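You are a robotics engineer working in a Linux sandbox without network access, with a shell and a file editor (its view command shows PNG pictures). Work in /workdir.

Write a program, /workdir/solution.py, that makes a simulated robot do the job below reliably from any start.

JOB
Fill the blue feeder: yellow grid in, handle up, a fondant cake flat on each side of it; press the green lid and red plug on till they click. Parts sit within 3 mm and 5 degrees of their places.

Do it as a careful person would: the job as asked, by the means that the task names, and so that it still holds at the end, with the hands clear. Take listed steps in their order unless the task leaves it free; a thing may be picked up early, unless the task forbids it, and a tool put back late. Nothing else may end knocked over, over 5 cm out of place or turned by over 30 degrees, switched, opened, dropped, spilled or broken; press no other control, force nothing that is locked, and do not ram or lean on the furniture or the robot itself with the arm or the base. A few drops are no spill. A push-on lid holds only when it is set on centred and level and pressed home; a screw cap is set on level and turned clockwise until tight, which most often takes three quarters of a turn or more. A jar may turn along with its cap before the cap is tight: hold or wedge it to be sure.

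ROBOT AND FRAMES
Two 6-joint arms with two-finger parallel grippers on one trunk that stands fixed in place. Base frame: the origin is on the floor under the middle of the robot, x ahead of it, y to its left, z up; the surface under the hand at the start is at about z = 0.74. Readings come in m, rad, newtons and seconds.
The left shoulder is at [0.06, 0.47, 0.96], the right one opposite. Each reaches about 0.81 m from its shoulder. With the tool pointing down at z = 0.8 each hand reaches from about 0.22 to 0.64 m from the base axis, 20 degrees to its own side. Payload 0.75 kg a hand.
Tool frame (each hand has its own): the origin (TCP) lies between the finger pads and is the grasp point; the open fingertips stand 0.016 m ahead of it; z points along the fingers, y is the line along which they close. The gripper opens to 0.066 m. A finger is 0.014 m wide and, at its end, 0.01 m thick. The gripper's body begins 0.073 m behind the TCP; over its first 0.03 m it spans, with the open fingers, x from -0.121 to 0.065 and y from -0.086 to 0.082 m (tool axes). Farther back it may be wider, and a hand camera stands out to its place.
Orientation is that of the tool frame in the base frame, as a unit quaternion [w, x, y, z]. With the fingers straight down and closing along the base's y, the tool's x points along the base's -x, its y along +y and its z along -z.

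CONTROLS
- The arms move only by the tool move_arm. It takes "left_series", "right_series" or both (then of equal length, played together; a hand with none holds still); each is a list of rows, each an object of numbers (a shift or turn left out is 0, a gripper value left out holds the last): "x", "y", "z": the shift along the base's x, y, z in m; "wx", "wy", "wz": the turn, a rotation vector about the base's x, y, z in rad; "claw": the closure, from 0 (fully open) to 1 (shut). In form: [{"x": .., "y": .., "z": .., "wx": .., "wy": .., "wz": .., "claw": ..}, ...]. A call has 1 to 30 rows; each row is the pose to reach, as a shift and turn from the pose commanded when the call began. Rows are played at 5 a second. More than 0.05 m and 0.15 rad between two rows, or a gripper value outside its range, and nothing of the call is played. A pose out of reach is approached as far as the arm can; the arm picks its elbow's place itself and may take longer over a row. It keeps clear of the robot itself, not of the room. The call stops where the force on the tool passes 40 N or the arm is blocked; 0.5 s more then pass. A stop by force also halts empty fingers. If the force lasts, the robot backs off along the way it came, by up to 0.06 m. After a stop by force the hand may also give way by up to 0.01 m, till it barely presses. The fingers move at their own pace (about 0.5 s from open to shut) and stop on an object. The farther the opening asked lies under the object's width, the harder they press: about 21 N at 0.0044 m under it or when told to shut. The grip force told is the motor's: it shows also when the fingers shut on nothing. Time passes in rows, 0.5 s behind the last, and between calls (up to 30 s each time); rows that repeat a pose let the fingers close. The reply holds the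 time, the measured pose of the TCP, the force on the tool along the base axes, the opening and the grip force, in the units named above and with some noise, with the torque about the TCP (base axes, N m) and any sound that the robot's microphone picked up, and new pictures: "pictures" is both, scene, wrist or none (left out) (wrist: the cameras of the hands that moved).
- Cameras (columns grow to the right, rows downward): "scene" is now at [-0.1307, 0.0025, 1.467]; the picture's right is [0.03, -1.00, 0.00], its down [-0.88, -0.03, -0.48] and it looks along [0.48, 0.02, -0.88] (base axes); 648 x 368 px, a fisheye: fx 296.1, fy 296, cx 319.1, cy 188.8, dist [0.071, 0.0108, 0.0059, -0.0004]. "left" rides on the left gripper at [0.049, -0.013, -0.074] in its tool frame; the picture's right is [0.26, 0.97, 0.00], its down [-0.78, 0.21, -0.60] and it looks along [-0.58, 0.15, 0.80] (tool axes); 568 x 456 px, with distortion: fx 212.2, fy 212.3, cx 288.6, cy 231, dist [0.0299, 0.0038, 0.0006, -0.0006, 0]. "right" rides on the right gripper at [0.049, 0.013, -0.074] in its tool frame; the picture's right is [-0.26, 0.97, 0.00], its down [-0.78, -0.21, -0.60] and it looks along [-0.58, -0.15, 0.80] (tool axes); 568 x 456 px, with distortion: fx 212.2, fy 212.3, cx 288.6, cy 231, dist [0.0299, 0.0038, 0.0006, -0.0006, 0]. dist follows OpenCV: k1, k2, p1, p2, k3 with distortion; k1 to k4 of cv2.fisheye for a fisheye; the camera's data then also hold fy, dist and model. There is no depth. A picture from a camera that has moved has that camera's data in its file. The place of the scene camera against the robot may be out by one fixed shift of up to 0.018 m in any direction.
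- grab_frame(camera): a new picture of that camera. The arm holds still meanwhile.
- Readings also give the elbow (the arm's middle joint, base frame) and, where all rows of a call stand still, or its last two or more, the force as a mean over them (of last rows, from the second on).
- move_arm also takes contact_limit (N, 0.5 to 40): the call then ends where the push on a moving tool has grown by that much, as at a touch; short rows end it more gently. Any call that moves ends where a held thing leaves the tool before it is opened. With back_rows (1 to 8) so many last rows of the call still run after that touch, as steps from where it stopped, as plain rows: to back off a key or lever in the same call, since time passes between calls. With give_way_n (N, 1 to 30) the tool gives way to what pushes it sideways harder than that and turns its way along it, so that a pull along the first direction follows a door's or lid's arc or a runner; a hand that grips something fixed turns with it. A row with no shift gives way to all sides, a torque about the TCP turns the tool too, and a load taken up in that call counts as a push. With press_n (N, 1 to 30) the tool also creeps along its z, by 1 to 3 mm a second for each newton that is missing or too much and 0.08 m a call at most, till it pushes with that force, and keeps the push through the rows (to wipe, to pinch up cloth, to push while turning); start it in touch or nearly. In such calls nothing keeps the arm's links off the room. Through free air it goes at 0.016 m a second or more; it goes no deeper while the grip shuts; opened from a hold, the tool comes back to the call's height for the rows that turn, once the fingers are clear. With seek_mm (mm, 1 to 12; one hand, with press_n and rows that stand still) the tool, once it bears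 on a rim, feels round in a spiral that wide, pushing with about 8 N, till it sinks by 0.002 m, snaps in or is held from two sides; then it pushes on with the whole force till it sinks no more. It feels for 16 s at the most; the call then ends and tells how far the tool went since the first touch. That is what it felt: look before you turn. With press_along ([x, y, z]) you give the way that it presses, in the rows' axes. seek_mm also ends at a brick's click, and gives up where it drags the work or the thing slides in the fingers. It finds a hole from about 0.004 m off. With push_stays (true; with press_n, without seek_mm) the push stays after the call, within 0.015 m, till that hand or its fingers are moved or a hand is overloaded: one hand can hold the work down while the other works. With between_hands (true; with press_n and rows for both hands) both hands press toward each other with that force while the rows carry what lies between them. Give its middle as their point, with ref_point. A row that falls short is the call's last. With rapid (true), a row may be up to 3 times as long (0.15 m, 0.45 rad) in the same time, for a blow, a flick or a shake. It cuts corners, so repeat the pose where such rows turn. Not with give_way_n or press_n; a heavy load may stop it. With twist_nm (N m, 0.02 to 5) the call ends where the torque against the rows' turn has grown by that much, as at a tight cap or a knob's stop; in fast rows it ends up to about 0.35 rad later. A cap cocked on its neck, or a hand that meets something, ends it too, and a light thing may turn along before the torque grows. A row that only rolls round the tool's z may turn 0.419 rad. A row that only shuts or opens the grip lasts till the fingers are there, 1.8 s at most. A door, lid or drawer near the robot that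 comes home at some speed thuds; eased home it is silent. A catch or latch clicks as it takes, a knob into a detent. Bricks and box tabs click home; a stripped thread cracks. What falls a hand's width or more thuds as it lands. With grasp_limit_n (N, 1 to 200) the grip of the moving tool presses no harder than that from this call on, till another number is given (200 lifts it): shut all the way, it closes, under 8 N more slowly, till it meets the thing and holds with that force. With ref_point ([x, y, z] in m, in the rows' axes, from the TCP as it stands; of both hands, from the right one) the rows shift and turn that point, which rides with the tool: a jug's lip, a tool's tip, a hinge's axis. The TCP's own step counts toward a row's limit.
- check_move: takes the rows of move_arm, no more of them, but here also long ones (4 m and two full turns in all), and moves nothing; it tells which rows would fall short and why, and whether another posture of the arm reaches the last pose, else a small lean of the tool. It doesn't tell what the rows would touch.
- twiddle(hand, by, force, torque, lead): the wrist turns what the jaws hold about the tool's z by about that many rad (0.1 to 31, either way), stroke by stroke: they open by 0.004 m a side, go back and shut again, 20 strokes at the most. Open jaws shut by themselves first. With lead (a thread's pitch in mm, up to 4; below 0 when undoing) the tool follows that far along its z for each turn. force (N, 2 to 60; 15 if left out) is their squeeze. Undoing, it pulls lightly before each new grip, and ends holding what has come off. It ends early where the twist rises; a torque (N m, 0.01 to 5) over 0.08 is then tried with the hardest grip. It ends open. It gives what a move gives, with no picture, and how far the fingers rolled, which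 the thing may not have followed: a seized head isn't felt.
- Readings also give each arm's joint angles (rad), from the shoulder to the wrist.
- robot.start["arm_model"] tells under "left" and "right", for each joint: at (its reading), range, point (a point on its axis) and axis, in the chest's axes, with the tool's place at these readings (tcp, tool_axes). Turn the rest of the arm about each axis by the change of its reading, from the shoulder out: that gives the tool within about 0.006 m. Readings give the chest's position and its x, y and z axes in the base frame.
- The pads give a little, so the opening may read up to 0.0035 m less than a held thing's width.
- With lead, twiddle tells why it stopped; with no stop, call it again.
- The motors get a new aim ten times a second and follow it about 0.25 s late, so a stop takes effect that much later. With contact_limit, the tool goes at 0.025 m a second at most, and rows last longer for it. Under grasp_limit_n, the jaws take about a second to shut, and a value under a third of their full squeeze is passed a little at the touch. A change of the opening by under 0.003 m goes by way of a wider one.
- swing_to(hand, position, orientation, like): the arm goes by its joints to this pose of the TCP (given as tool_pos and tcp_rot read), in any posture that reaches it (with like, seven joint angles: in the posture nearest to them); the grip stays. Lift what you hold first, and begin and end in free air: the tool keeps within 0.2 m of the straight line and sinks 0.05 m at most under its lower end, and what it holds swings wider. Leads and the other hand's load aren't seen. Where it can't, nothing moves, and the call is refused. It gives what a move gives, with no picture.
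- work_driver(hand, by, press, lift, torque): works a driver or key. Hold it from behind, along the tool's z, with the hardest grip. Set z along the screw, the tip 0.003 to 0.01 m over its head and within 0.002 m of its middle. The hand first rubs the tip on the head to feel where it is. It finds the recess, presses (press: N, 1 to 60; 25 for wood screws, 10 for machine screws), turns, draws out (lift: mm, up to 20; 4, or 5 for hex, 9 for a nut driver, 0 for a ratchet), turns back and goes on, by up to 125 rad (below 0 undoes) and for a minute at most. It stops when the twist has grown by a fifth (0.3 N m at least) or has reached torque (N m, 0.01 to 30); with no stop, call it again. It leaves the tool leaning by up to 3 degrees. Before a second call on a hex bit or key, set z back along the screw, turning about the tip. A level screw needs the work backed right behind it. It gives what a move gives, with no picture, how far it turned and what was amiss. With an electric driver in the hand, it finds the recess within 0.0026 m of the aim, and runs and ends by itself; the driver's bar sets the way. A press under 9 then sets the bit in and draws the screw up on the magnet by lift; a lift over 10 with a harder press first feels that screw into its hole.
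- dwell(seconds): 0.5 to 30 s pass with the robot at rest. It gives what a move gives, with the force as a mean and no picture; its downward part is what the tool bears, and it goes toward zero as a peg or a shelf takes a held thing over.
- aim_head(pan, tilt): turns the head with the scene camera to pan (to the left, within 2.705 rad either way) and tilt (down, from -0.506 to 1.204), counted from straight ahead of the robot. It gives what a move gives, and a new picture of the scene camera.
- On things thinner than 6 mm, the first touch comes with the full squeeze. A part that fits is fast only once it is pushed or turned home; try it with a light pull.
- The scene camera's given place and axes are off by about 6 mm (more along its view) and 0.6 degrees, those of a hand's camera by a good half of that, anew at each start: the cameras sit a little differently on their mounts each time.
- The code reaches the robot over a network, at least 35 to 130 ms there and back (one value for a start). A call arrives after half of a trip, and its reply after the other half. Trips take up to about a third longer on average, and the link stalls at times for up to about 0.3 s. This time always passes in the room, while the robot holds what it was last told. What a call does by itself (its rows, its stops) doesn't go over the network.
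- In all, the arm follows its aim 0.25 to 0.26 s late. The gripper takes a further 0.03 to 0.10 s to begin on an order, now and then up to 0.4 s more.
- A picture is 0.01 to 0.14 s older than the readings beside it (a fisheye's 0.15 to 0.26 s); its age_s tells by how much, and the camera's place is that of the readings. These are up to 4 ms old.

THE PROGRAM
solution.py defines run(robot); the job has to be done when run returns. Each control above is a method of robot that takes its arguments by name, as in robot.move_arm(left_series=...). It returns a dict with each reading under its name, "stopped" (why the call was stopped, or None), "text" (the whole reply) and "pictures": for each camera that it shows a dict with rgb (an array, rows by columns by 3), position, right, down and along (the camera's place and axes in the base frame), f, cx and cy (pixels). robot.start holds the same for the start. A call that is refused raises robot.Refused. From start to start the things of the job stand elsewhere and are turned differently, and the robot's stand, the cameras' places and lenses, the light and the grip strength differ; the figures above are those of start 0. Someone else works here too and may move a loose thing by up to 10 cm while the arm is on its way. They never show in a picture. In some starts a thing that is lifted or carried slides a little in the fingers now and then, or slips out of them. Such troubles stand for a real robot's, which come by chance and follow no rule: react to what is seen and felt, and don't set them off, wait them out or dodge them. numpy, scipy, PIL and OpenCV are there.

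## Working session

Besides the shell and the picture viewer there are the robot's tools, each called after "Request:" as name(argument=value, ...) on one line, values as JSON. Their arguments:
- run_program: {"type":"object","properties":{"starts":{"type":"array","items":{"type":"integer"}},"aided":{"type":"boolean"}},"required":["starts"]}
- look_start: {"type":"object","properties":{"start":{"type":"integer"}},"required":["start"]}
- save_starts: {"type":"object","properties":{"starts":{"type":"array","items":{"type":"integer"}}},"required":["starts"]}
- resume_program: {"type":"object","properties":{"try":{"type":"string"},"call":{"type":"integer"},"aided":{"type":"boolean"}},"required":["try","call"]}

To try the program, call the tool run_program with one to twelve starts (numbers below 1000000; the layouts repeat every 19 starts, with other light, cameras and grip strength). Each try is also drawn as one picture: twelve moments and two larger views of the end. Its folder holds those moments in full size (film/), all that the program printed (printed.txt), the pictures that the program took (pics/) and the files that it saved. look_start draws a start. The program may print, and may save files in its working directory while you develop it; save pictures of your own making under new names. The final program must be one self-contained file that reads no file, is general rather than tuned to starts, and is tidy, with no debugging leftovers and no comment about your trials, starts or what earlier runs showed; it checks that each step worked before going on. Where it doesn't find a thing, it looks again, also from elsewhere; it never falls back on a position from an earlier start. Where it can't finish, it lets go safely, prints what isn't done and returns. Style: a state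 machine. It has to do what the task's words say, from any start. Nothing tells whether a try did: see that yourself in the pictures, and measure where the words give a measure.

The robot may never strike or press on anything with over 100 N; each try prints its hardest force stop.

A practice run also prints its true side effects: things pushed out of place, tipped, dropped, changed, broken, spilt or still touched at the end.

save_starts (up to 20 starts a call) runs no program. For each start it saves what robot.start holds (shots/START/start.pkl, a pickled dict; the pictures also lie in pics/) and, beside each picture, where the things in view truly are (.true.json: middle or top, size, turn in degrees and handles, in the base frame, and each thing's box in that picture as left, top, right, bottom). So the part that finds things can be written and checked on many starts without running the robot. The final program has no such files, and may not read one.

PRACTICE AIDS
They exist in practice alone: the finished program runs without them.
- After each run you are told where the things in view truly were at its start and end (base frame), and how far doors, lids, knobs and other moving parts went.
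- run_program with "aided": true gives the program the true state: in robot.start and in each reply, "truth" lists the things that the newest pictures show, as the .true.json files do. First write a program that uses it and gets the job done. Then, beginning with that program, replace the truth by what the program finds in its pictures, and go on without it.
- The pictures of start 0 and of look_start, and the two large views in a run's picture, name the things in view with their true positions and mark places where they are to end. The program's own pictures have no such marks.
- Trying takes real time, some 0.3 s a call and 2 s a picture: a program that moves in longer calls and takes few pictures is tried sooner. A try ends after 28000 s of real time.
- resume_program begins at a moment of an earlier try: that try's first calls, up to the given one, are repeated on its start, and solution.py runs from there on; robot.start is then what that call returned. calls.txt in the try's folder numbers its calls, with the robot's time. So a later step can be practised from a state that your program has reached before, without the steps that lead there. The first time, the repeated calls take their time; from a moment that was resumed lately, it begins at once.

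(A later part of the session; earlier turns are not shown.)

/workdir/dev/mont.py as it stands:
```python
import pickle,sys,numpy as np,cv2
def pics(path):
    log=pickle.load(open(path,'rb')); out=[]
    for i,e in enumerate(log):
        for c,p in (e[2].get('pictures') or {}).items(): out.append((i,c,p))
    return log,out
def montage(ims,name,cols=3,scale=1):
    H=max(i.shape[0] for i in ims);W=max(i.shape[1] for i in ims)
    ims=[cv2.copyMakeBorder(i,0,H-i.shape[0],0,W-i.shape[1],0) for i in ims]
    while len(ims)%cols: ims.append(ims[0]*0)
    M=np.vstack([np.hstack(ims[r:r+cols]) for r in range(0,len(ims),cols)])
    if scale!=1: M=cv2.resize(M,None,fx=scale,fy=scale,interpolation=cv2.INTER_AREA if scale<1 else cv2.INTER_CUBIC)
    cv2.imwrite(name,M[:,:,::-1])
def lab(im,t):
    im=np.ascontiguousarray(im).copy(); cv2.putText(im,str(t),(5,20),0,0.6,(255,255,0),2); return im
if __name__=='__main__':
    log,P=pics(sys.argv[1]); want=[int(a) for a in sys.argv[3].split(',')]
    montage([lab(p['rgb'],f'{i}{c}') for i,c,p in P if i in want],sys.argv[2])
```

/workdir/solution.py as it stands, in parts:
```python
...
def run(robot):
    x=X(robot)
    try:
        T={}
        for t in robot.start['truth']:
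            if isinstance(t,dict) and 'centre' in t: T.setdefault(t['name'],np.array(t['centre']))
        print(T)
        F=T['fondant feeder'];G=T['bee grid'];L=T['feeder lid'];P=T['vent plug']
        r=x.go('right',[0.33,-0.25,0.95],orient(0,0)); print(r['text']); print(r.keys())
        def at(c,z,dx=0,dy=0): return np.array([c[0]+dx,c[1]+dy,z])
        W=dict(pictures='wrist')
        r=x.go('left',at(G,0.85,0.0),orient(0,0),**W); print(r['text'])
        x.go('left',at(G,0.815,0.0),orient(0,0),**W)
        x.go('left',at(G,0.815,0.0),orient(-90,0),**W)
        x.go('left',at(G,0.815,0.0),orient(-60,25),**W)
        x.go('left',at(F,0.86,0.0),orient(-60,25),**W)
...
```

View /workdir/my/a.png

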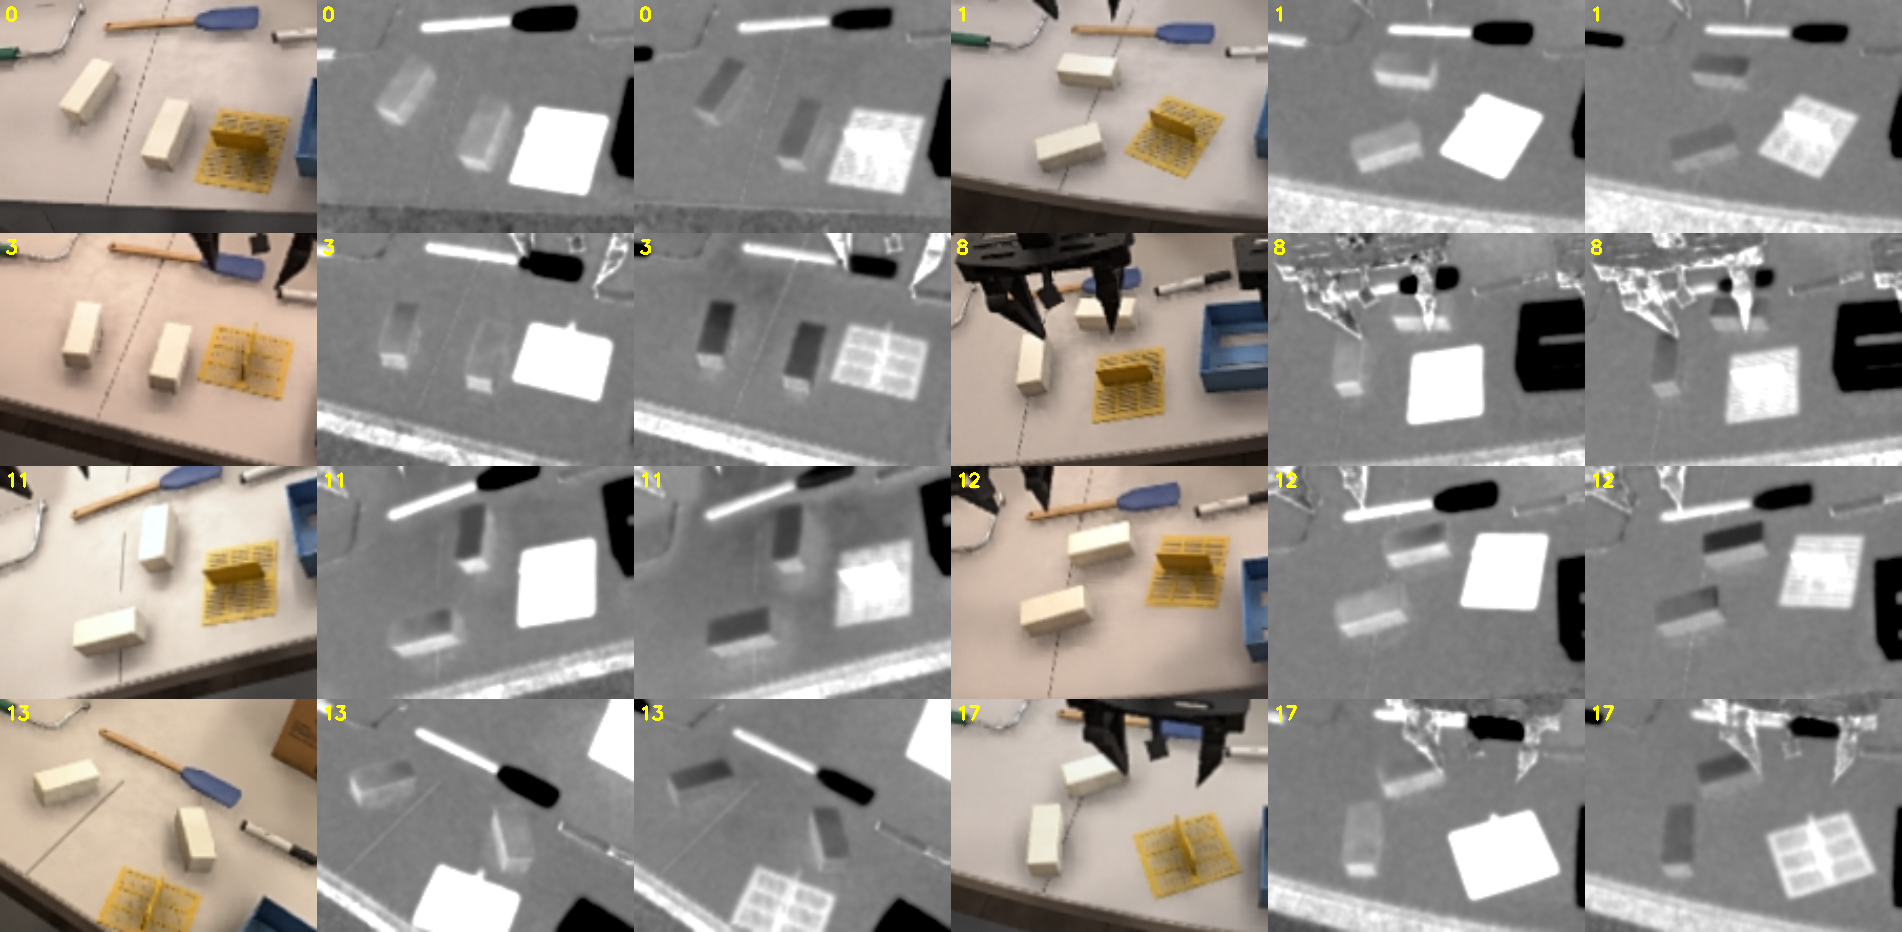

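View /workdir/my/b.png

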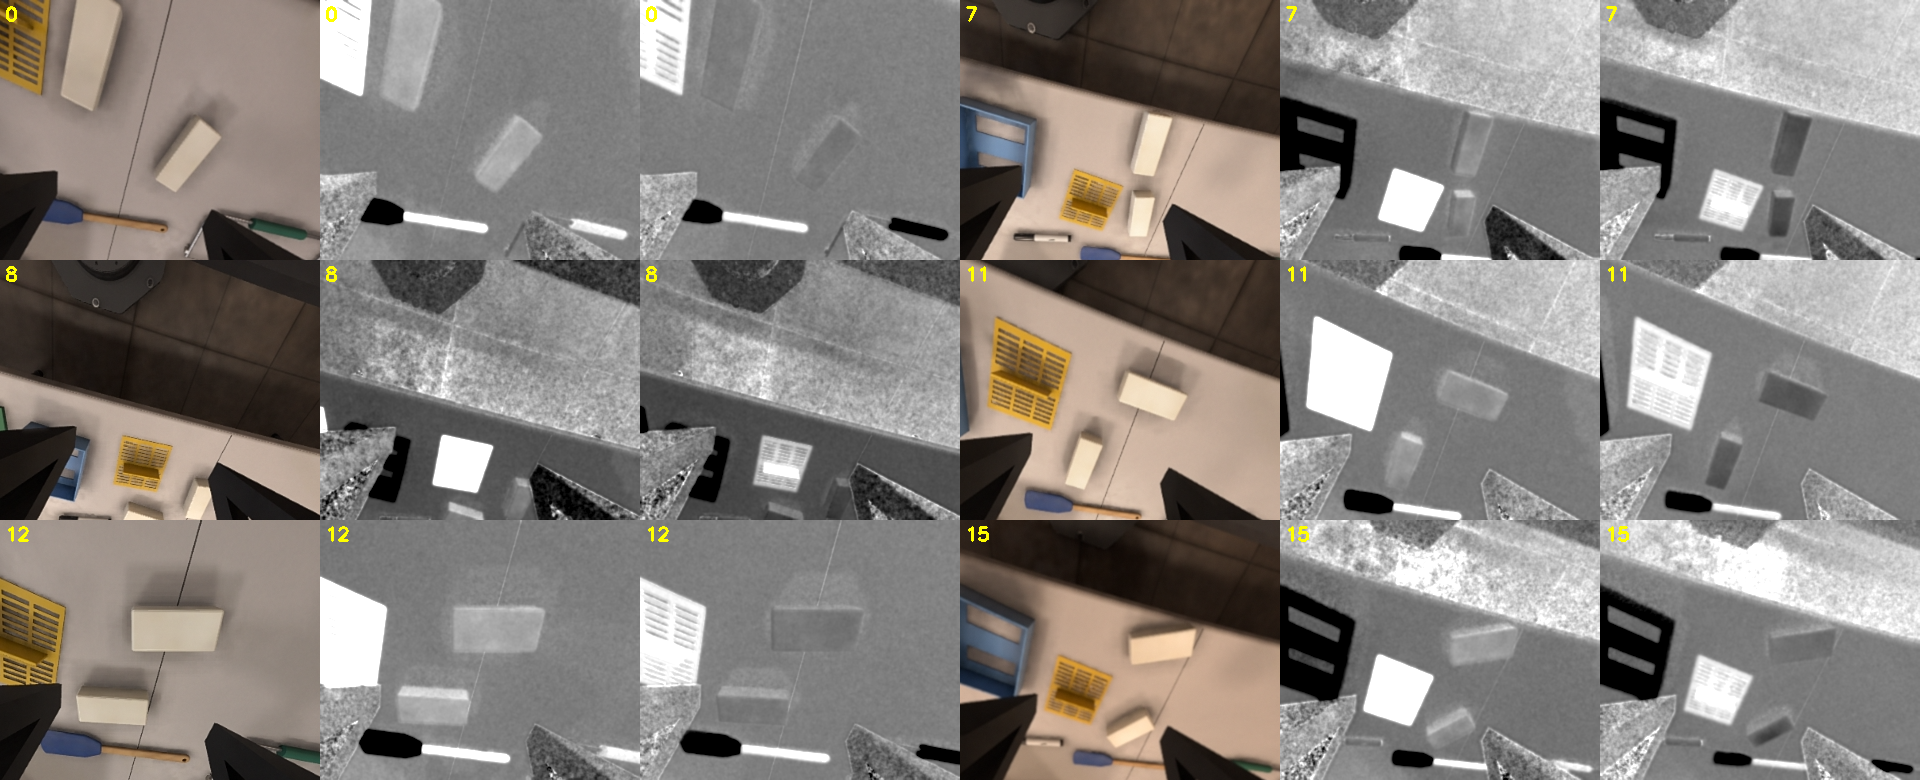

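```bash
cd /workdir; cat > dev/p1_geom.py <<'EOF'
import itertools

import cv2
import numpy as np
from scipy.spatial.transform import Rotation

MM = 0.001
DEG = np.pi / 180
UP = np.array([0.0, 0.0, 1.0])


# ------------------------------------------------------------------ poses

def turn(vector):
    return cv2.Rodrigues(np.asarray(vector, float))[0]


def turn_vector(matrix):
    return Rotation.from_matrix(matrix).as_rotvec()


def pose(position=(0, 0, 0), rotation=np.eye(3)):
    result = np.eye(4)
    result[:3, :3], result[:3, 3] = rotation, position
    return result


def flat_pose(x, y, z, yaw=0.0):
    return pose((x, y, z), turn(UP * yaw))


def inverse(p):
    return pose(-p[:3, :3].T @ p[:3, 3], p[:3, :3].T)


def apply(p, points):
    return np.asarray(points) @ p[:3, :3].T + p[:3, 3]


def nudged(p, step):
    """The pose shifted by step[:3] and turned about its own origin by step[3:]."""
    return pose(p[:3, 3] + step[:3], turn(step[3:]) @ p[:3, :3])


def difference(a, b):
    """The step that nudges b onto a."""
    return np.r_[a[:3, 3] - b[:3, 3], turn_vector(a[:3, :3] @ b[:3, :3].T)]


def yaw_of(p):
    return np.arctan2(p[1, 0], p[0, 0])


def wrapped(angle, period=2 * np.pi):
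    return (angle + period / 2) % period - period / 2


def unit(vectors):
    return vectors / np.maximum(np.linalg.norm(vectors, axis=-1, keepdims=True), 1e-12)

EOF
cat > dev/p2_shapes.py <<'EOF'

# ------------------------------------------------------------------ shapes

class Shape:
    """A part as boxes and upright drums, with sample points along its edges.

    Its origin is the middle of its underside. Lengths are given in mm.
    """

    SPACING = 3.0

    def __init__(self, colour):
        self.colour = colour
        self.boxes, self.drums, self.samples = [], [], []

    def _add(self, points, tangent, normal_a, normal_b, rounding, mark):
        columns = [np.broadcast_to(c, points.shape) for c in (points * MM, tangent, normal_a, normal_b)]
        extras = np.broadcast_to([rounding * MM, mark], (len(points), 2))
        self.samples.append(np.hstack(columns + [extras]))

    def _line(self, start, end, normal_a, normal_b, rounding=0.0, mark=0, spacing=SPACING):
        length = np.linalg.norm(end - start)
        if length > 6:
            steps = np.linspace(2.5, length - 2.5, max(2, int(length / spacing)))
            tangent = (end - start) / length
            self._add(start + steps[:, None] * tangent, tangent, normal_a, normal_b, rounding, mark)

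    def _circle(self, radius, z, outward, upward, rounding=0.0, mark=0):
        angles = np.linspace(0, 2 * np.pi, 60, endpoint=False)
        radial = np.c_[np.cos(angles), np.sin(angles), 0 * angles]
        self._add(radial * radius + UP * z, np.cross(UP, radial), radial * outward, UP * upward, rounding, mark)

    def box(self, xs, ys, zs, rounding=0.0):
        bounds, axes = np.array([xs, ys, zs], float), np.eye(3)
        self.boxes.append(bounds.T * MM)
        for along, i, j in itertools.product(range(3), (0, 1), (0, 1)):
            a, b = (along + 1) % 3, (along + 2) % 3
            corner = axes[a] * bounds[a, i] + axes[b] * bounds[b, j]
            ends = [corner + axes[along] * value for value in bounds[along]]
            self._line(*ends, axes[a] * (2 * i - 1), axes[b] * (2 * j - 1), rounding)
        return self

    def drum(self, radius, zs, rounding=(0.0, 0.0)):
        self.drums.append(np.array([radius, *zs]) * MM)
        self._circle(radius, zs[0], 1, -1, rounding[0])
        self._circle(radius, zs[1], 1, 1, rounding[1])
        return self

    def slot(self, xs, ys, z):
        """The outline of an opening in a level face."""
        corners = np.array([[xs[0], ys[0], z], [xs[1], ys[0], z], [xs[1], ys[1], z], [xs[0], ys[1], z]], float)
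        for start, end in zip(corners, np.roll(corners, -1, 0)):
            self._line(start, end, np.cross(UP, unit(end - start)), UP, mark=1, spacing=7.0)
        return self

    def bore(self, radius, z):
        self._circle(radius, z, -1, 1, mark=1)
        return self

    def edges(self, eye):
        """Edge samples, with the outlines of the drums as seen from eye."""
        rows = list(self.samples)
        reach, bearing = np.hypot(*eye[:2]), np.arctan2(eye[1], eye[0])
        for radius, low, high in self.drums:
            for side in (-1, 1) if reach > radius * 1.1 else ():
                angle = bearing + side * np.arccos(radius / reach)
                radial = np.array([np.cos(angle), np.sin(angle), 0])
                rows.append([np.r_[radial * radius + UP * z, UP, radial, radial, 0, 0]
                             for z in np.linspace(low + 2 * MM, high - 2 * MM, 7)])
        return np.vstack(rows)

    def hit(self, eye, rays):
        """How far each ray goes till it meets the shape, and which face it meets."""
        depth, face = np.full(len(rays), np.inf), np.zeros(len(rays), int)
        rays = np.where(np.abs(rays) < 1e-9, 1e-9, rays)

        def keep(near, far, faces):
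            nearer = (near <= far) & (near > 0) & (near < depth)
            depth[nearer], face[nearer] = near[nearer], faces[nearer]

        for low, high in self.boxes:
            a, b = (low - eye) / rays, (high - eye) / rays
            near = np.minimum(a, b)
            keep(near.max(1), np.maximum(a, b).min(1), near.argmax(1))
        for radius, low, high in self.drums:
            square, half = (rays[:, :2] ** 2).sum(1), rays[:, :2] @ eye[:2]
            root = half ** 2 - square * (eye[:2] @ eye[:2] - radius ** 2)
            spread = np.sqrt(np.maximum(root, 0))
            a, b = (low - eye[2]) / rays[:, 2], (high - eye[2]) / rays[:, 2]
            side, cap = (-half - spread) / square, np.minimum(a, b)
            far = np.where(root > 0, np.minimum((spread - half) / square, np.maximum(a, b)), -np.inf)
            keep(np.maximum(side, cap), far, np.where(cap > side, 2, 3))
        return depth, face


def span(half):
    return -half, half

EOF
cat > dev/p3_view.py <<'EOF'

# ------------------------------------------------------------------ pictures

def ramp(value, low, high):
    return np.clip((value - low) / (high - low), 0, 1)


class View:
    """One picture with its lens, its place as read, and maps of the parts' colours."""

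    def __init__(self, picture, white=None):
        self.rgb = picture['rgb'].astype(np.float32)
        self.size = np.array(self.rgb.shape[1::-1])
        self.focal = np.array([picture['f'], picture['fy']])
        self.centre = np.array([picture['cx'], picture['cy']])
        self.dist = np.asarray(picture['dist'], float)
        self.fisheye = picture['model'] == 'fisheye'
        u, _, v = np.linalg.svd(np.c_[picture['right'], picture['down'], picture['along']])
        self.read_pose = pose(picture['position'], u @ v)
        self.smooth = cv2.GaussianBlur(self.rgb, (0, 0), 0.7)
        self.white = self._table_tint() if white is None else white
        red, green, blue = np.moveaxis(np.log(self.smooth / self.white + 6), 2, 0)
        self.light = green
        self.cream = 2 * green - red - blue
        self.maps = {
            'blue': ramp(np.minimum(blue - red, 2 * (blue - green)), 0.15, 0.35),
            'green': ramp(np.minimum(green - red, green - blue), 0.08, 0.22),
            'yellow': ramp(green - blue - 2 * np.maximum(red - green - 0.2, 0), 0.3, 0.6) * ramp(red - green, -0.15, 0),
            'red': ramp(red - green - np.maximum(green - blue, 0), 0.25, 0.5),
        }
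        grey = 1 - np.max(list(self.maps.values()), axis=0)
        self.dark = grey * ramp(-green, -np.log(62), -np.log(45))
        self.maps['cream'] = grey * (1 - self.dark)

    def _table_tint(self):
        pixels = self.smooth[::3, ::3].reshape(-1, 3)
        pale = pixels[(pixels.min(1) > 80) & (pixels.max(1) < 245) & (pixels.min(1) > 0.66 * pixels.max(1))]
        return np.median(pale / pale[:, 1:2], axis=0).astype(np.float32) if len(pale) > 50 else np.ones(3, np.float32)

    def _distort(self, xy):
        square = (xy ** 2).sum(-1, keepdims=True)
        if self.fisheye:
            radius = np.sqrt(square) + 1e-12
            angle = np.arctan(radius)
            return xy / radius * angle * (1 + sum(k * angle ** (2 * i + 2) for i, k in enumerate(self.dist)))
        k1, k2, p1, p2, k3 = self.dist
        square = np.minimum(square, 5.0)
        x, y = xy[..., :1], xy[..., 1:]
        skew = np.concatenate([2 * p1 * x * y + p2 * (square + 2 * x * x),
                               p1 * (square + 2 * y * y) + 2 * p2 * x * y], -1)
        return xy * (1 + square * (k1 + square * (k2 + square * k3))) + skew

    def project(self, points):
        """Pixels of points given in the camera's frame; far outside for what lies behind it."""
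        depth = points[..., 2:]
        pixels = self._distort(points[..., :2] / np.maximum(depth, 1e-3)) * self.focal + self.centre
        return np.where(depth > 5 * MM, pixels, -1e3)

    def rays(self, pixels):
        goal = (np.asarray(pixels, float) - self.centre) / self.focal
        xy = goal.copy()
        for _ in range(25 if self.fisheye else 8):
            xy = xy * (np.linalg.norm(goal, axis=-1, keepdims=True) + 1e-9) / (
                np.linalg.norm(self._distort(xy), axis=-1, keepdims=True) + 1e-9)
        xy = xy + (not self.fisheye) * (goal - self._distort(xy))
        return unit(np.concatenate([xy, np.ones_like(xy[..., :1])], -1))

    def inside(self, pixels, margin=0):
        return ((pixels >= margin) & (pixels <= self.size - 1 - margin)).all(-1)

    @staticmethod
    def sample(image, pixels):
        """The image's values at a two-dimensional array of pixels."""
        return cv2.remap(image, pixels.astype(np.float32), None, cv2.INTER_LINEAR, borderMode=cv2.BORDER_REPLICATE)


OUTLINE, CREASE, MARK = range(3)


def first_hits(bodies, rays):
    """For rays from the camera: depth, index of the body met (-1 for none) and its face."""
    depth, body, face = np.full(len(rays), np.inf), np.full(len(rays), -1), np.zeros(len(rays), int)
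    for index, (shape, place) in enumerate(bodies):
        d, f = shape.hit(inverse(place)[:3, 3], rays @ place[:3, :3])
        nearer = d < depth
        depth[nearer], body[nearer], face[nearer] = d[nearer], index, f[nearer]
    return depth, body, face


def expected_edges(view, bodies, index):
    """Where the edges of one of the bodies (shape, pose in the camera's frame) should show.

    Returns points in the body's frame, their pixels, outward normals in the picture and kinds.
    """
    shape, place = bodies[index]
    eye = inverse(place)[:3, 3]
    rows = shape.edges(eye)
    rows = rows[view.inside(view.project(apply(place, rows[:, :3])), 5)]
    points, tangent, a, b = (rows[:, i:i + 3] for i in (0, 3, 6, 9))
    rounding, mark = rows[:, 12:13], rows[:, 13] > 0
    sight = unit(points - eye)
    depth = np.linalg.norm(points - eye, axis=1)
    across = unit(np.cross(tangent, sight))
    across *= np.where((across * np.where(mark[:, None], a, a + b)).sum(1) < 0, -1, 1)[:, None]
    probes = [first_hits(bodies, unit(sight + across * offset / view.focal[0]) @ place[:3, :3].T)
              for offset in (-2.5, -0.1, 0.1, 2.5)]
    (_, body_in, face_in), (depth_in, body_0, face_0), (depth_out, body_1, face_1), (_, body_out, face_out) = probes
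    shows = (np.minimum(depth_in, depth_out) > depth - 1.5 * MM) & (body_0 == index) & (body_in == index)
    shows &= np.abs((sight * tangent).sum(1)) < 0.97
    outline = ~mark & (body_1 != index) & (body_out != index)
    within = (body_1 == index) & (body_out == index) & (face_in == face_0) & (face_out == face_1)
    crease = ~mark & within & (face_0 != face_1) & (np.minimum(depth_in, depth_out) < depth + 3 * MM)
    keep = shows & (outline | crease | (mark & within & ((sight * b).sum(1) < -0.35)))
    facing = ((sight * a).sum(1) < 0) & ((sight * b).sum(1) < 0)
    points = points + rounding * (np.where(facing[:, None], unit(a + b), across) - a - b)
    points, tangent, across = points[keep], tangent[keep], across[keep]
    pixels = view.project(apply(place, points))
    along = unit(view.project(apply(place, points + tangent * 1e-4)) - pixels)
    normals = along[:, ::-1] * [1, -1]
    normals *= np.sign((normals * (view.project(apply(place, points + across * 1e-4)) - pixels)).sum(1))[:, None]
    kinds = np.where(outline, OUTLINE, np.where(mark, MARK, CREASE))[keep]
    return points, pixels, normals, kinds


def find_edges(view, colour, pixels, normals, kinds, reach):
    """Searches along each normal for the edge. Returns its offset in pixels and a weight."""
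    pad = 5
    offsets = np.arange(-2 * reach - pad, 2 * reach + pad + 1) / 2
    line = pixels[:, None] + normals[:, None] * offsets[:, None]
    aside = normals[:, None, ::-1] * [1, -1]
    profile = sum(view.sample(view.smooth, line + aside * shift) for shift in (-1, 0, 1)) / 3
    own, dark = view.sample(view.maps[colour], line), view.sample(view.dark, line)
    count = len(offsets) - 2 * pad

    def at(values, shift):
        return values[:, pad + shift:pad + shift + count]

    slope = np.gradient(profile, axis=1) * 2
    strength = np.linalg.norm(slope, axis=2)
    peak = (at(strength, 0) >= at(strength, -1)) & (at(strength, 0) > at(strength, 1))
    inner, outer = at(own, -4), at(own, 4)
    if colour == 'cream':
        tint = view.sample(view.cream, line)
        fits = inner * np.maximum(1 - outer, ramp(at(tint, -5) - at(tint, 5), 0.0, 0.04))
    else:
        fits = inner * (1 - outer)
    fits = np.where((kinds == OUTLINE)[:, None], fits, inner * outer)
    darker = at(slope[..., 0] + slope[..., 1], 0) < 0
    fits = np.where((kinds == MARK)[:, None], inner * np.maximum(darker, 1 - outer), fits)
    fits = fits * view.inside(at(line, 0), 3) * ramp(at(strength, 0), 1.5, 5.0)
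    score = peak * fits * np.minimum(at(strength, 0), 25) ** 0.5 * np.exp(-0.7 * (offsets[pad:-pad] / reach) ** 2)
    best, rows = score.argmax(1), np.arange(len(pixels))
    before, middle, after = (at(strength, shift)[rows, best] for shift in (-1, 0, 1))
    fine = np.clip(0.5 * (after - before) / np.maximum(2 * middle - before - after, 1e-6), -0.5, 0.5)
    weight = (score[rows, best] > 0) * ramp(fits[rows, best], 0.3, 0.7)
    return offsets[pad:-pad][best] + fine / 2, weight, at(dark, 5)[rows, best]

EOF
cat > dev/cal.py <<'EOF'
import sys,pickle
for f in ('p1_geom','p2_shapes','p3_view'): exec(open(f'/workdir/dev/{f}.py').read())
from mont import *
np.set_printoptions(precision=2,suppress=True,linewidth=200)
def feeder(d):
    s=Shape('blue'); X,Y,H,w,fl=d['fx'],d['fy'],d['fh'],d['wall'],d['floor']
    for k in (-1,1):
        s.box(sorted((k*X,k*(X-w))),span(Y),(0,H)); s.box(span(X),sorted((k*Y,k*(Y-w))),(0,H))
        s.slot(span(d['ox']),sorted((k*d['oy0'],k*d['oy1'])),fl)
    return s.box(span(X-w),span(Y-w),(0,fl))
def grid(d,slots=False):
    s=Shape('yellow').box(span(d['gx']),span(d['gy']),(0,d['gt'])).box(span(d['hx']),span(d['hy']),(d['gt']-2,d['gh']),d['hr'])
    if slots:
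        for k in (-1,1):
            for i in range(5):
                y=d['s0']+i*d['sp']
                for j in (-1,0,1):
                    s.slot((j*d['cp']-d['sl'],j*d['cp']+d['sl']),sorted((k*(y-d['sw']),k*(y+d['sw']))),d['gt'])
    return s
def lid(d): return Shape('green').box(span(d['lx']),span(d['ly']),(0,d['lt'])).drum(d['cr'],(d['lt'],d['lh']),(0,d['cc'])).bore(d['br'],d['lh'])
def plug(d): return Shape('red').drum(d['pr'],(d['p0'],d['ph']),(d['pc0'],d['pc'])).drum(d['sr'],(0,d['p0']))
def cake(d): return Shape('cream').box(span(d['kx']),span(d['ky']),(0,d['kh']),d['kr'])
D=dict(fx=58,fy=66,fh=54,wall=2.5,floor=3,ox=35,oy0=17,oy1=43,gx=54,gy=62,gt=3,hx=45,hy=3,gh=45,hr=1.5,lx=61.5,ly=69.5,lt=10,cr=17,lh=28,cc=1,br=9.5,pr=15,p0=8,ph=23,pc0=1,pc=1.5,sr=8.5,kx=50,ky=21,kh=38,kr=2,
  s0=12,sp=9.5,sw=2.5,cp=33,sl=14)
MK={'fondant feeder':feeder,'bee grid':grid,'feeder lid':lid,'vent plug':plug,'fondant cake':cake}
def draw(view,bodies,s=2):
    im=cv2.resize((255*(view.rgb/255)**.8).astype(np.uint8),None,fx=s,fy=s,interpolation=cv2.INTER_CUBIC)
    for i in range(len(bodies)):
        pts,px,n,k=expected_edges(view,bodies,i)
        for p,kk in zip(px,k): cv2.circle(im,tuple(np.round(((p+.5)*s-.5)*8).astype(int)),8,[(255,0,255),(0,255,255),(255,0,0)][kk],-1,cv2.LINE_AA,3)
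    return im
def measure(view,bodies,i,reach,outl=False):
    pts,px,n,k=expected_edges(view,bodies,i)
    if outl: m=k==OUTLINE; pts,px,n,k=pts[m],px[m],n[m],k[m]
    if len(pts)<5: return None
    off,w,dk=find_edges(view,bodies[i][0].colour,px,n,k,reach)
    w=w*(1-dk*(k==OUTLINE)); m=w>0.1
    return pts[m],(px+n*off[:,None])[m],n[m],w[m],k[m]
def fitcam(view,cam,things,reaches=(25,25,15,8,4,3,2)):
    for reach in reaches:
        bodies=[(s,inverse(cam)@p) for s,p in things]
        M=[(measure(view,bodies,i,reach,reach>4),things[i][1]) for i in range(len(things)) if reach<9 or things[i][0].colour!='cream']
        M=[(apply(p,m[0]),)+m[1:] for m,p in M if m is not None]
        X,U,N,W,K=[np.concatenate(a) for a in zip(*M)]
        for it in range(4):
            f=lambda c:((view.project(apply(inverse(c),X))-U)*N).sum(1)
            r=f(cam); J=np.array([(f(nudged(cam,e*1e-5))-r)/1e-5 for e in np.eye(6)]).T
            w=W/(1+(r/(reach/4))**2)
            cam=nudged(cam,-np.linalg.solve(J.T@(J*w[:,None])+np.diag([1e4]*3+[100]*3),J.T@(w*r)))
    return cam,r,K
def things_of(truth,d=D):
    return [(MK[t['name']](d),flat_pose(*t['centre'][:2],0.74,t['yaw']*DEG)) for t in truth if t['name'] in MK]
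EOF
cat > dev/t1.py <<'EOF'
exec(open('/workdir/dev/cal.py').read())
log,P=pics('runs/003_start0/log.pkl')
things=things_of(log[0][2]['truth'])
ims=[];res={}
for i,c,p in P:
    v=View(p)
    cam,r,K=fitcam(v,v.read_pose,things)
    res[i,c]=cam
    s=''
    if c!='scene':
        rep=[e[2] for e in log[:i+1] if 'left_tool_pos' in e[2]][-1]; q=rep[c+'_tcp_rot']
        tool=pose(rep[c+'_tool_pos'],Rotation.from_quat(q[1:]+q[:1]).as_matrix())
        true=cam@inverse(v.read_pose)@tool
        d=difference(true,tool); s=f'tcp {d[:3]*1e3} rot {d[3:]/DEG} in tool {tool[:3,:3].T@d[:3]*1e3} {tool[:3,:3].T@d[3:]/DEG}'
    else: s=difference(cam,v.read_pose)*1e3
    print(i,c,v.white,len(r),'med %.2f'%np.median(abs(r)),s)
    if i in (4,5,7,9,16,19): ims.append(draw(v,[(s,inverse(cam)@q) for s,q in things],1.6))
montage(ims,'my/a.png',2)
pickle.dump(res,open('my/cams3.pkl','wb'))
EOF
PYTHONPATH=dev python3 dev/t1.py
```

```text
Traceback (most recent call last):
  File "/workdir/dev/t1.py", line 1, in <module>
    exec(open('/workdir/dev/cal.py').read())
    ~~~~^^^^^^^^^^^^^^^^^^^^^^^^^^^^^^^^^^^^
  File "<string>", line 2, in <module>
  File "<string>", line 3, in <module>
ModuleNotFoundError: No module named 'cv2'
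```

View /workdir/my/a.png

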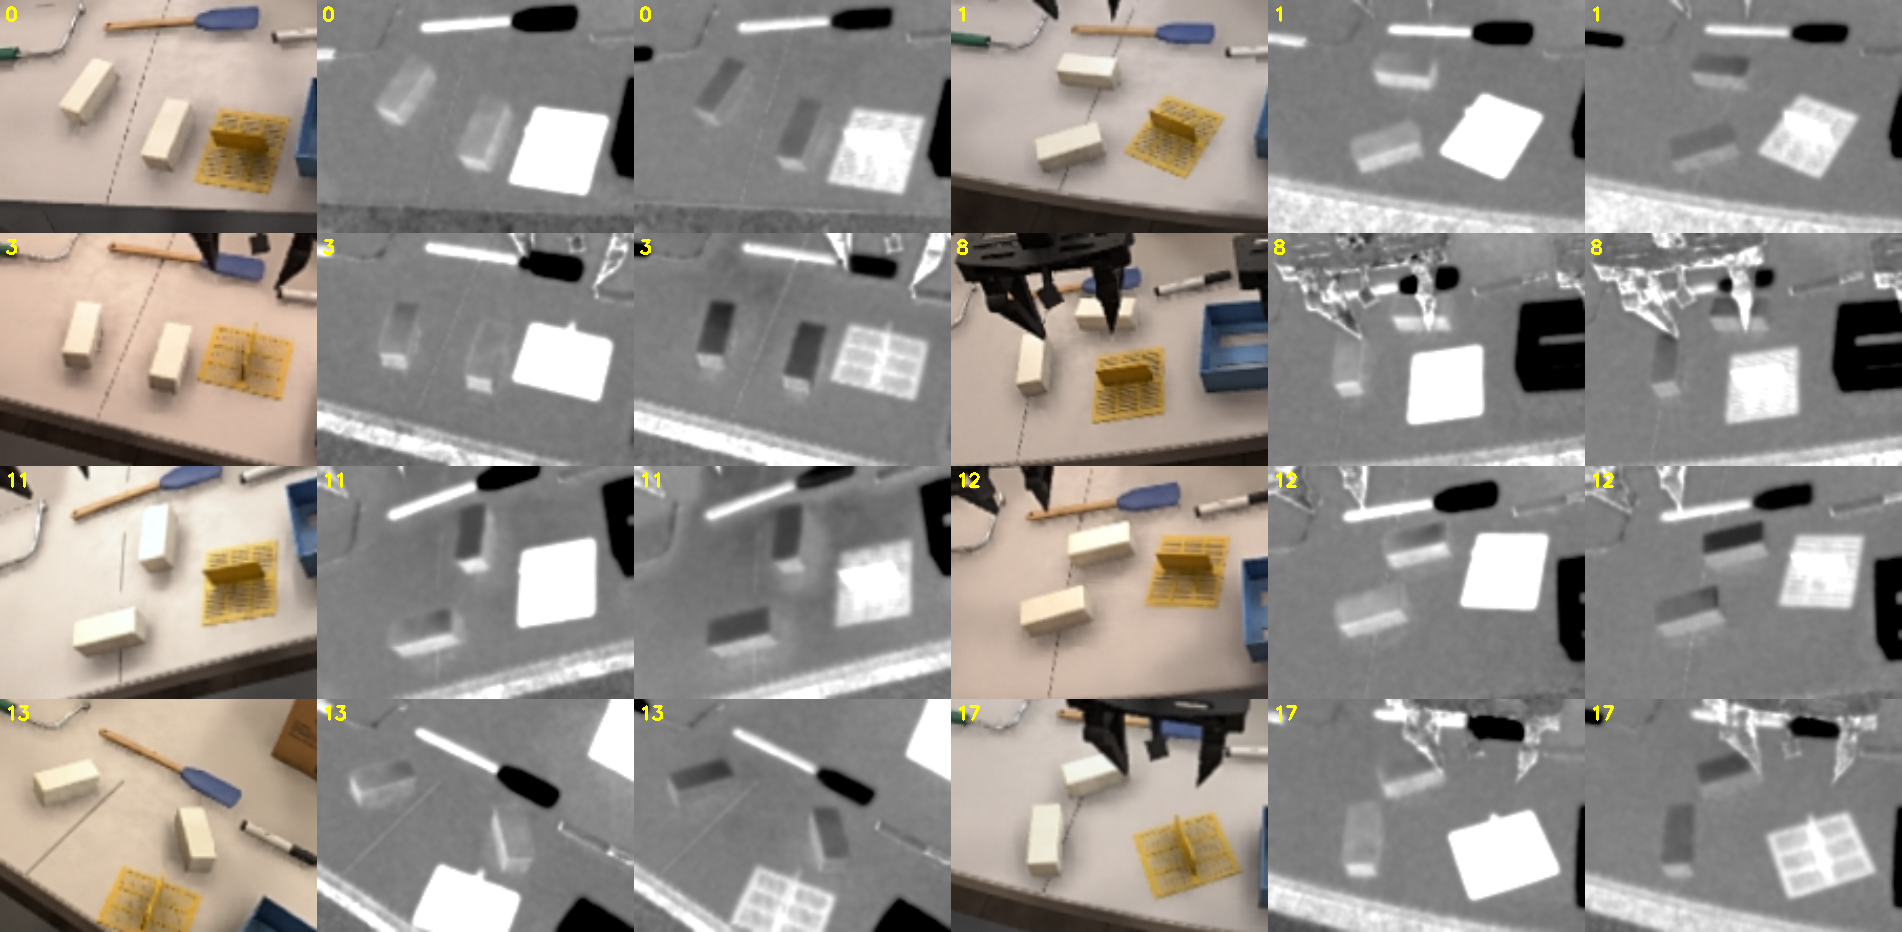

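```bash
cd /workdir; time python3 dev/t1.py
```

```text
0 scene [1.1  1.   0.94] 1066 med 0.22 [ -5.85 -11.97   3.71  -8.59   0.72   1.89]
0 right [1.11 1.   0.92] 625 med 0.37 tcp [ 6.67 -3.57 -6.8 ] rot [-1.84 -2.22  1.69] in tool [-6.72 -3.49  6.79] [ 1.87 -2.24 -1.64]
0 left [1.11 1.   0.94] 337 med 0.14 tcp [ 0.82 -0.97 -4.72] rot [ 1.   -0.82  0.63] in tool [-0.87 -0.98  4.71] [-0.99 -0.82 -0.64]
2 left [1.11 1.   0.94] 422 med 0.36 tcp [ 0.73 -0.26 -8.01] rot [ 0.04 -1.31  0.23] in tool [-0.73 -0.32  8.01] [-0.04 -1.31 -0.24]
3 left [1.11 1.   0.94] 294 med 0.42 tcp [ 0.88 -0.06 -8.  ] rot [-0.3  -1.48 -0.04] in tool [-0.82 -0.06  8.  ] [ 0.3  -1.48  0.04]
4 left [1.11 1.   0.95] 617 med 0.39 tcp [ 1.3  -4.51 -7.98] rot [ 0.34 -1.71  0.38] in tool [-4.41  1.4   8.02] [-1.71  0.34 -0.36]
5 left [1.11 1.   0.95] 291 med 0.25 tcp [ 3.52 -4.76 -6.45] rot [ 0.55 -1.08  0.48] in tool [-2.64  0.83  8.31] [-1.3  -0.05  0.07]
6 left [1.1  1.   0.96] 338 med 0.38 tcp [ 3.7  -7.28 -5.63] rot [ 0.27 -0.56 -0.23] in tool [-5.   -0.36  8.56] [-0.46 -0.04  0.47]
7 left [1.1  1.   0.95] 665 med 0.30 tcp [ 2.19 -5.36 -8.33] rot [ 0.38 -0.99  0.05] in tool [-5.35  2.25  8.33] [-0.99  0.37 -0.05]
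8 left [1.1  1.   0.95] 672 med 0.36 tcp [ 2.34 -5.17 -8.31] rot [ 0.36 -0.96 -0.02] in tool [-5.15  2.36  8.32] [-0.97  0.35  0.02]
9 left [1.11 1.   0.94] 436 med 0.34 tcp [ 1.89 -0.62 -8.43] rot [-0.25 -0.57 -0.05] in tool [-1.84 -0.69  8.44] [ 0.25 -0.57  0.04]
10 left [1.11 1.   0.94] 639 med 0.36 tcp [ 1.81 -0.3  -8.33] rot [-0.21 -0.76  0.1 ] in tool [-1.93 -0.6   8.29] [ 0.21 -0.76 -0.12]
11 left [1.11 1.   0.94] 766 med 0.27 tcp [-0.66  0.37 -9.22] rot [ 0.1  -1.01  0.36] in tool [-1.69  0.29  9.1 ] [-0.   -1.01 -0.38]
12 left [1.11 1.   0.94] 448 med 0.38 tcp [ 3.36 -1.99 -6.7 ] rot [ 0.52 -0.86  0.22] in tool [-3.89  1.06  6.63] [-0.98 -0.24 -0.24]
13 right [1.11 1.   0.92] 338 med 0.29 tcp [ 5.25 -2.53 -7.74] rot [-2.74 -1.81  3.97] in tool [-5.23 -2.58  7.74] [ 2.73 -1.78 -3.99]
14 right [1.11 1.   0.91] 293 med 0.30 tcp [ 4.28 -2.93 -7.73] rot [-2.61 -1.84  4.09] in tool [-4.21 -3.06  7.71] [ 2.58 -1.76 -4.14]
15 right [1.11 1.   0.91] 474 med 0.50 tcp [ 6.31  0.13 -7.61] rot [-1.87 -1.6   4.21] in tool [-3.28 -5.58  7.47] [ 2.33  0.93 -4.18]
16 right [1.11 1.   0.92] 387 med 0.44 tcp [-0.86  6.06 -5.76] rot [-1.99 -1.73  5.12] in tool [-0.78  3.54  7.59] [-0.8   1.04 -5.61]
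17 right [1.11 1.   0.91] 224 med 0.40 tcp [ 5.38 -4.19 -7.39] rot [-2.18 -0.76  4.74] in tool [-5.3  -4.34  7.36] [ 2.16 -0.68 -4.76]
18 right [1.11 1.   0.91] 179 med 0.54 tcp [ 3.57 -4.19 -6.74] rot [-1.13 -1.1   5.94] in tool [-3.47 -4.33  6.71] [ 1.06 -0.98 -5.97]
19 right [1.11 1.   0.92] 285 med 0.36 tcp [ 2.19  4.63 -8.07] rot [-1.84 -1.72  5.3 ] in tool [-1.91  1.52  9.24] [ 0.65  0.21 -5.82]
20 right [1.11 1.   0.91] 274 med 0.37 tcp [ 0.26  6.04 -6.44] rot [-2.29 -1.91  5.01] in tool [-1.07  3.86  7.88] [ 0.36  0.45 -5.81]
21 right [1.11 1.   0.92] 771 med 0.34 tcp [ 0.49  4.   -9.8 ] rot [-2.53 -2.57  3.83] in tool [ 1.8  -0.21 10.44] [ 0.51  2.22 -4.74]
22 left [1.1  1.   0.95] 661 med 0.29 tcp [ 1.25 -5.96 -8.02] rot [ 0.58 -1.42  0.17] in tool [-5.97  1.35  8.  ] [-1.42  0.57 -0.18]
23 right [1.11 1.   0.92] 771 med 0.33 tcp [ 0.41  3.63 -9.3 ] rot [-2.58 -2.75  3.85] in tool [ 1.87 -0.16  9.81] [ 0.65  2.23 -4.86]
24 left [1.1  1.   0.95] 434 med 0.21 tcp [ 1.1  -6.25 -8.09] rot [ 0.72 -1.48  0.13] in tool [-6.26  1.21  8.07] [-1.48  0.71 -0.15]
25 right [1.11 1.   0.92] 743 med 0.34 tcp [ 0.34  3.75 -9.43] rot [-2.57 -2.76  3.84] in tool [ 1.85 -0.07  9.98] [ 0.65  2.22 -4.86]
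26 left [1.1  1.   0.95] 680 med 0.42 tcp [ 1.83 -0.78 -9.26] rot [ 0.11 -0.62  0.15] in tool [-1.92 -1.03  9.21] [-0.11 -0.62 -0.17]
27 right [1.11 1.   0.92] 721 med 0.34 tcp [ 0.05  3.84 -8.97] rot [-2.58 -2.76  3.85] in tool [1.6  0.24 9.62] [ 0.64  2.23 -4.86]
28 left [1.11 1.   0.95] 659 med 0.39 tcp [ 2.05 -0.61 -8.89] rot [ 0.05 -0.7   0.17] in tool [-2.16 -0.89  8.84] [-0.05 -0.69 -0.19]
29 right [1.11 1.   0.92] 717 med 0.34 tcp [ 0.27  4.16 -9.54] rot [-2.53 -2.66  3.84] in tool [ 1.61  0.06 10.28] [ 0.55  2.2  -4.8 ]
30 scene [1.09 1.   0.94] 1067 med 0.26 [ -3.15 -11.26   4.48  -9.3    5.8    0.61]
real	0m22.044s
user	0m21.303s
sys	0m0.489s
```

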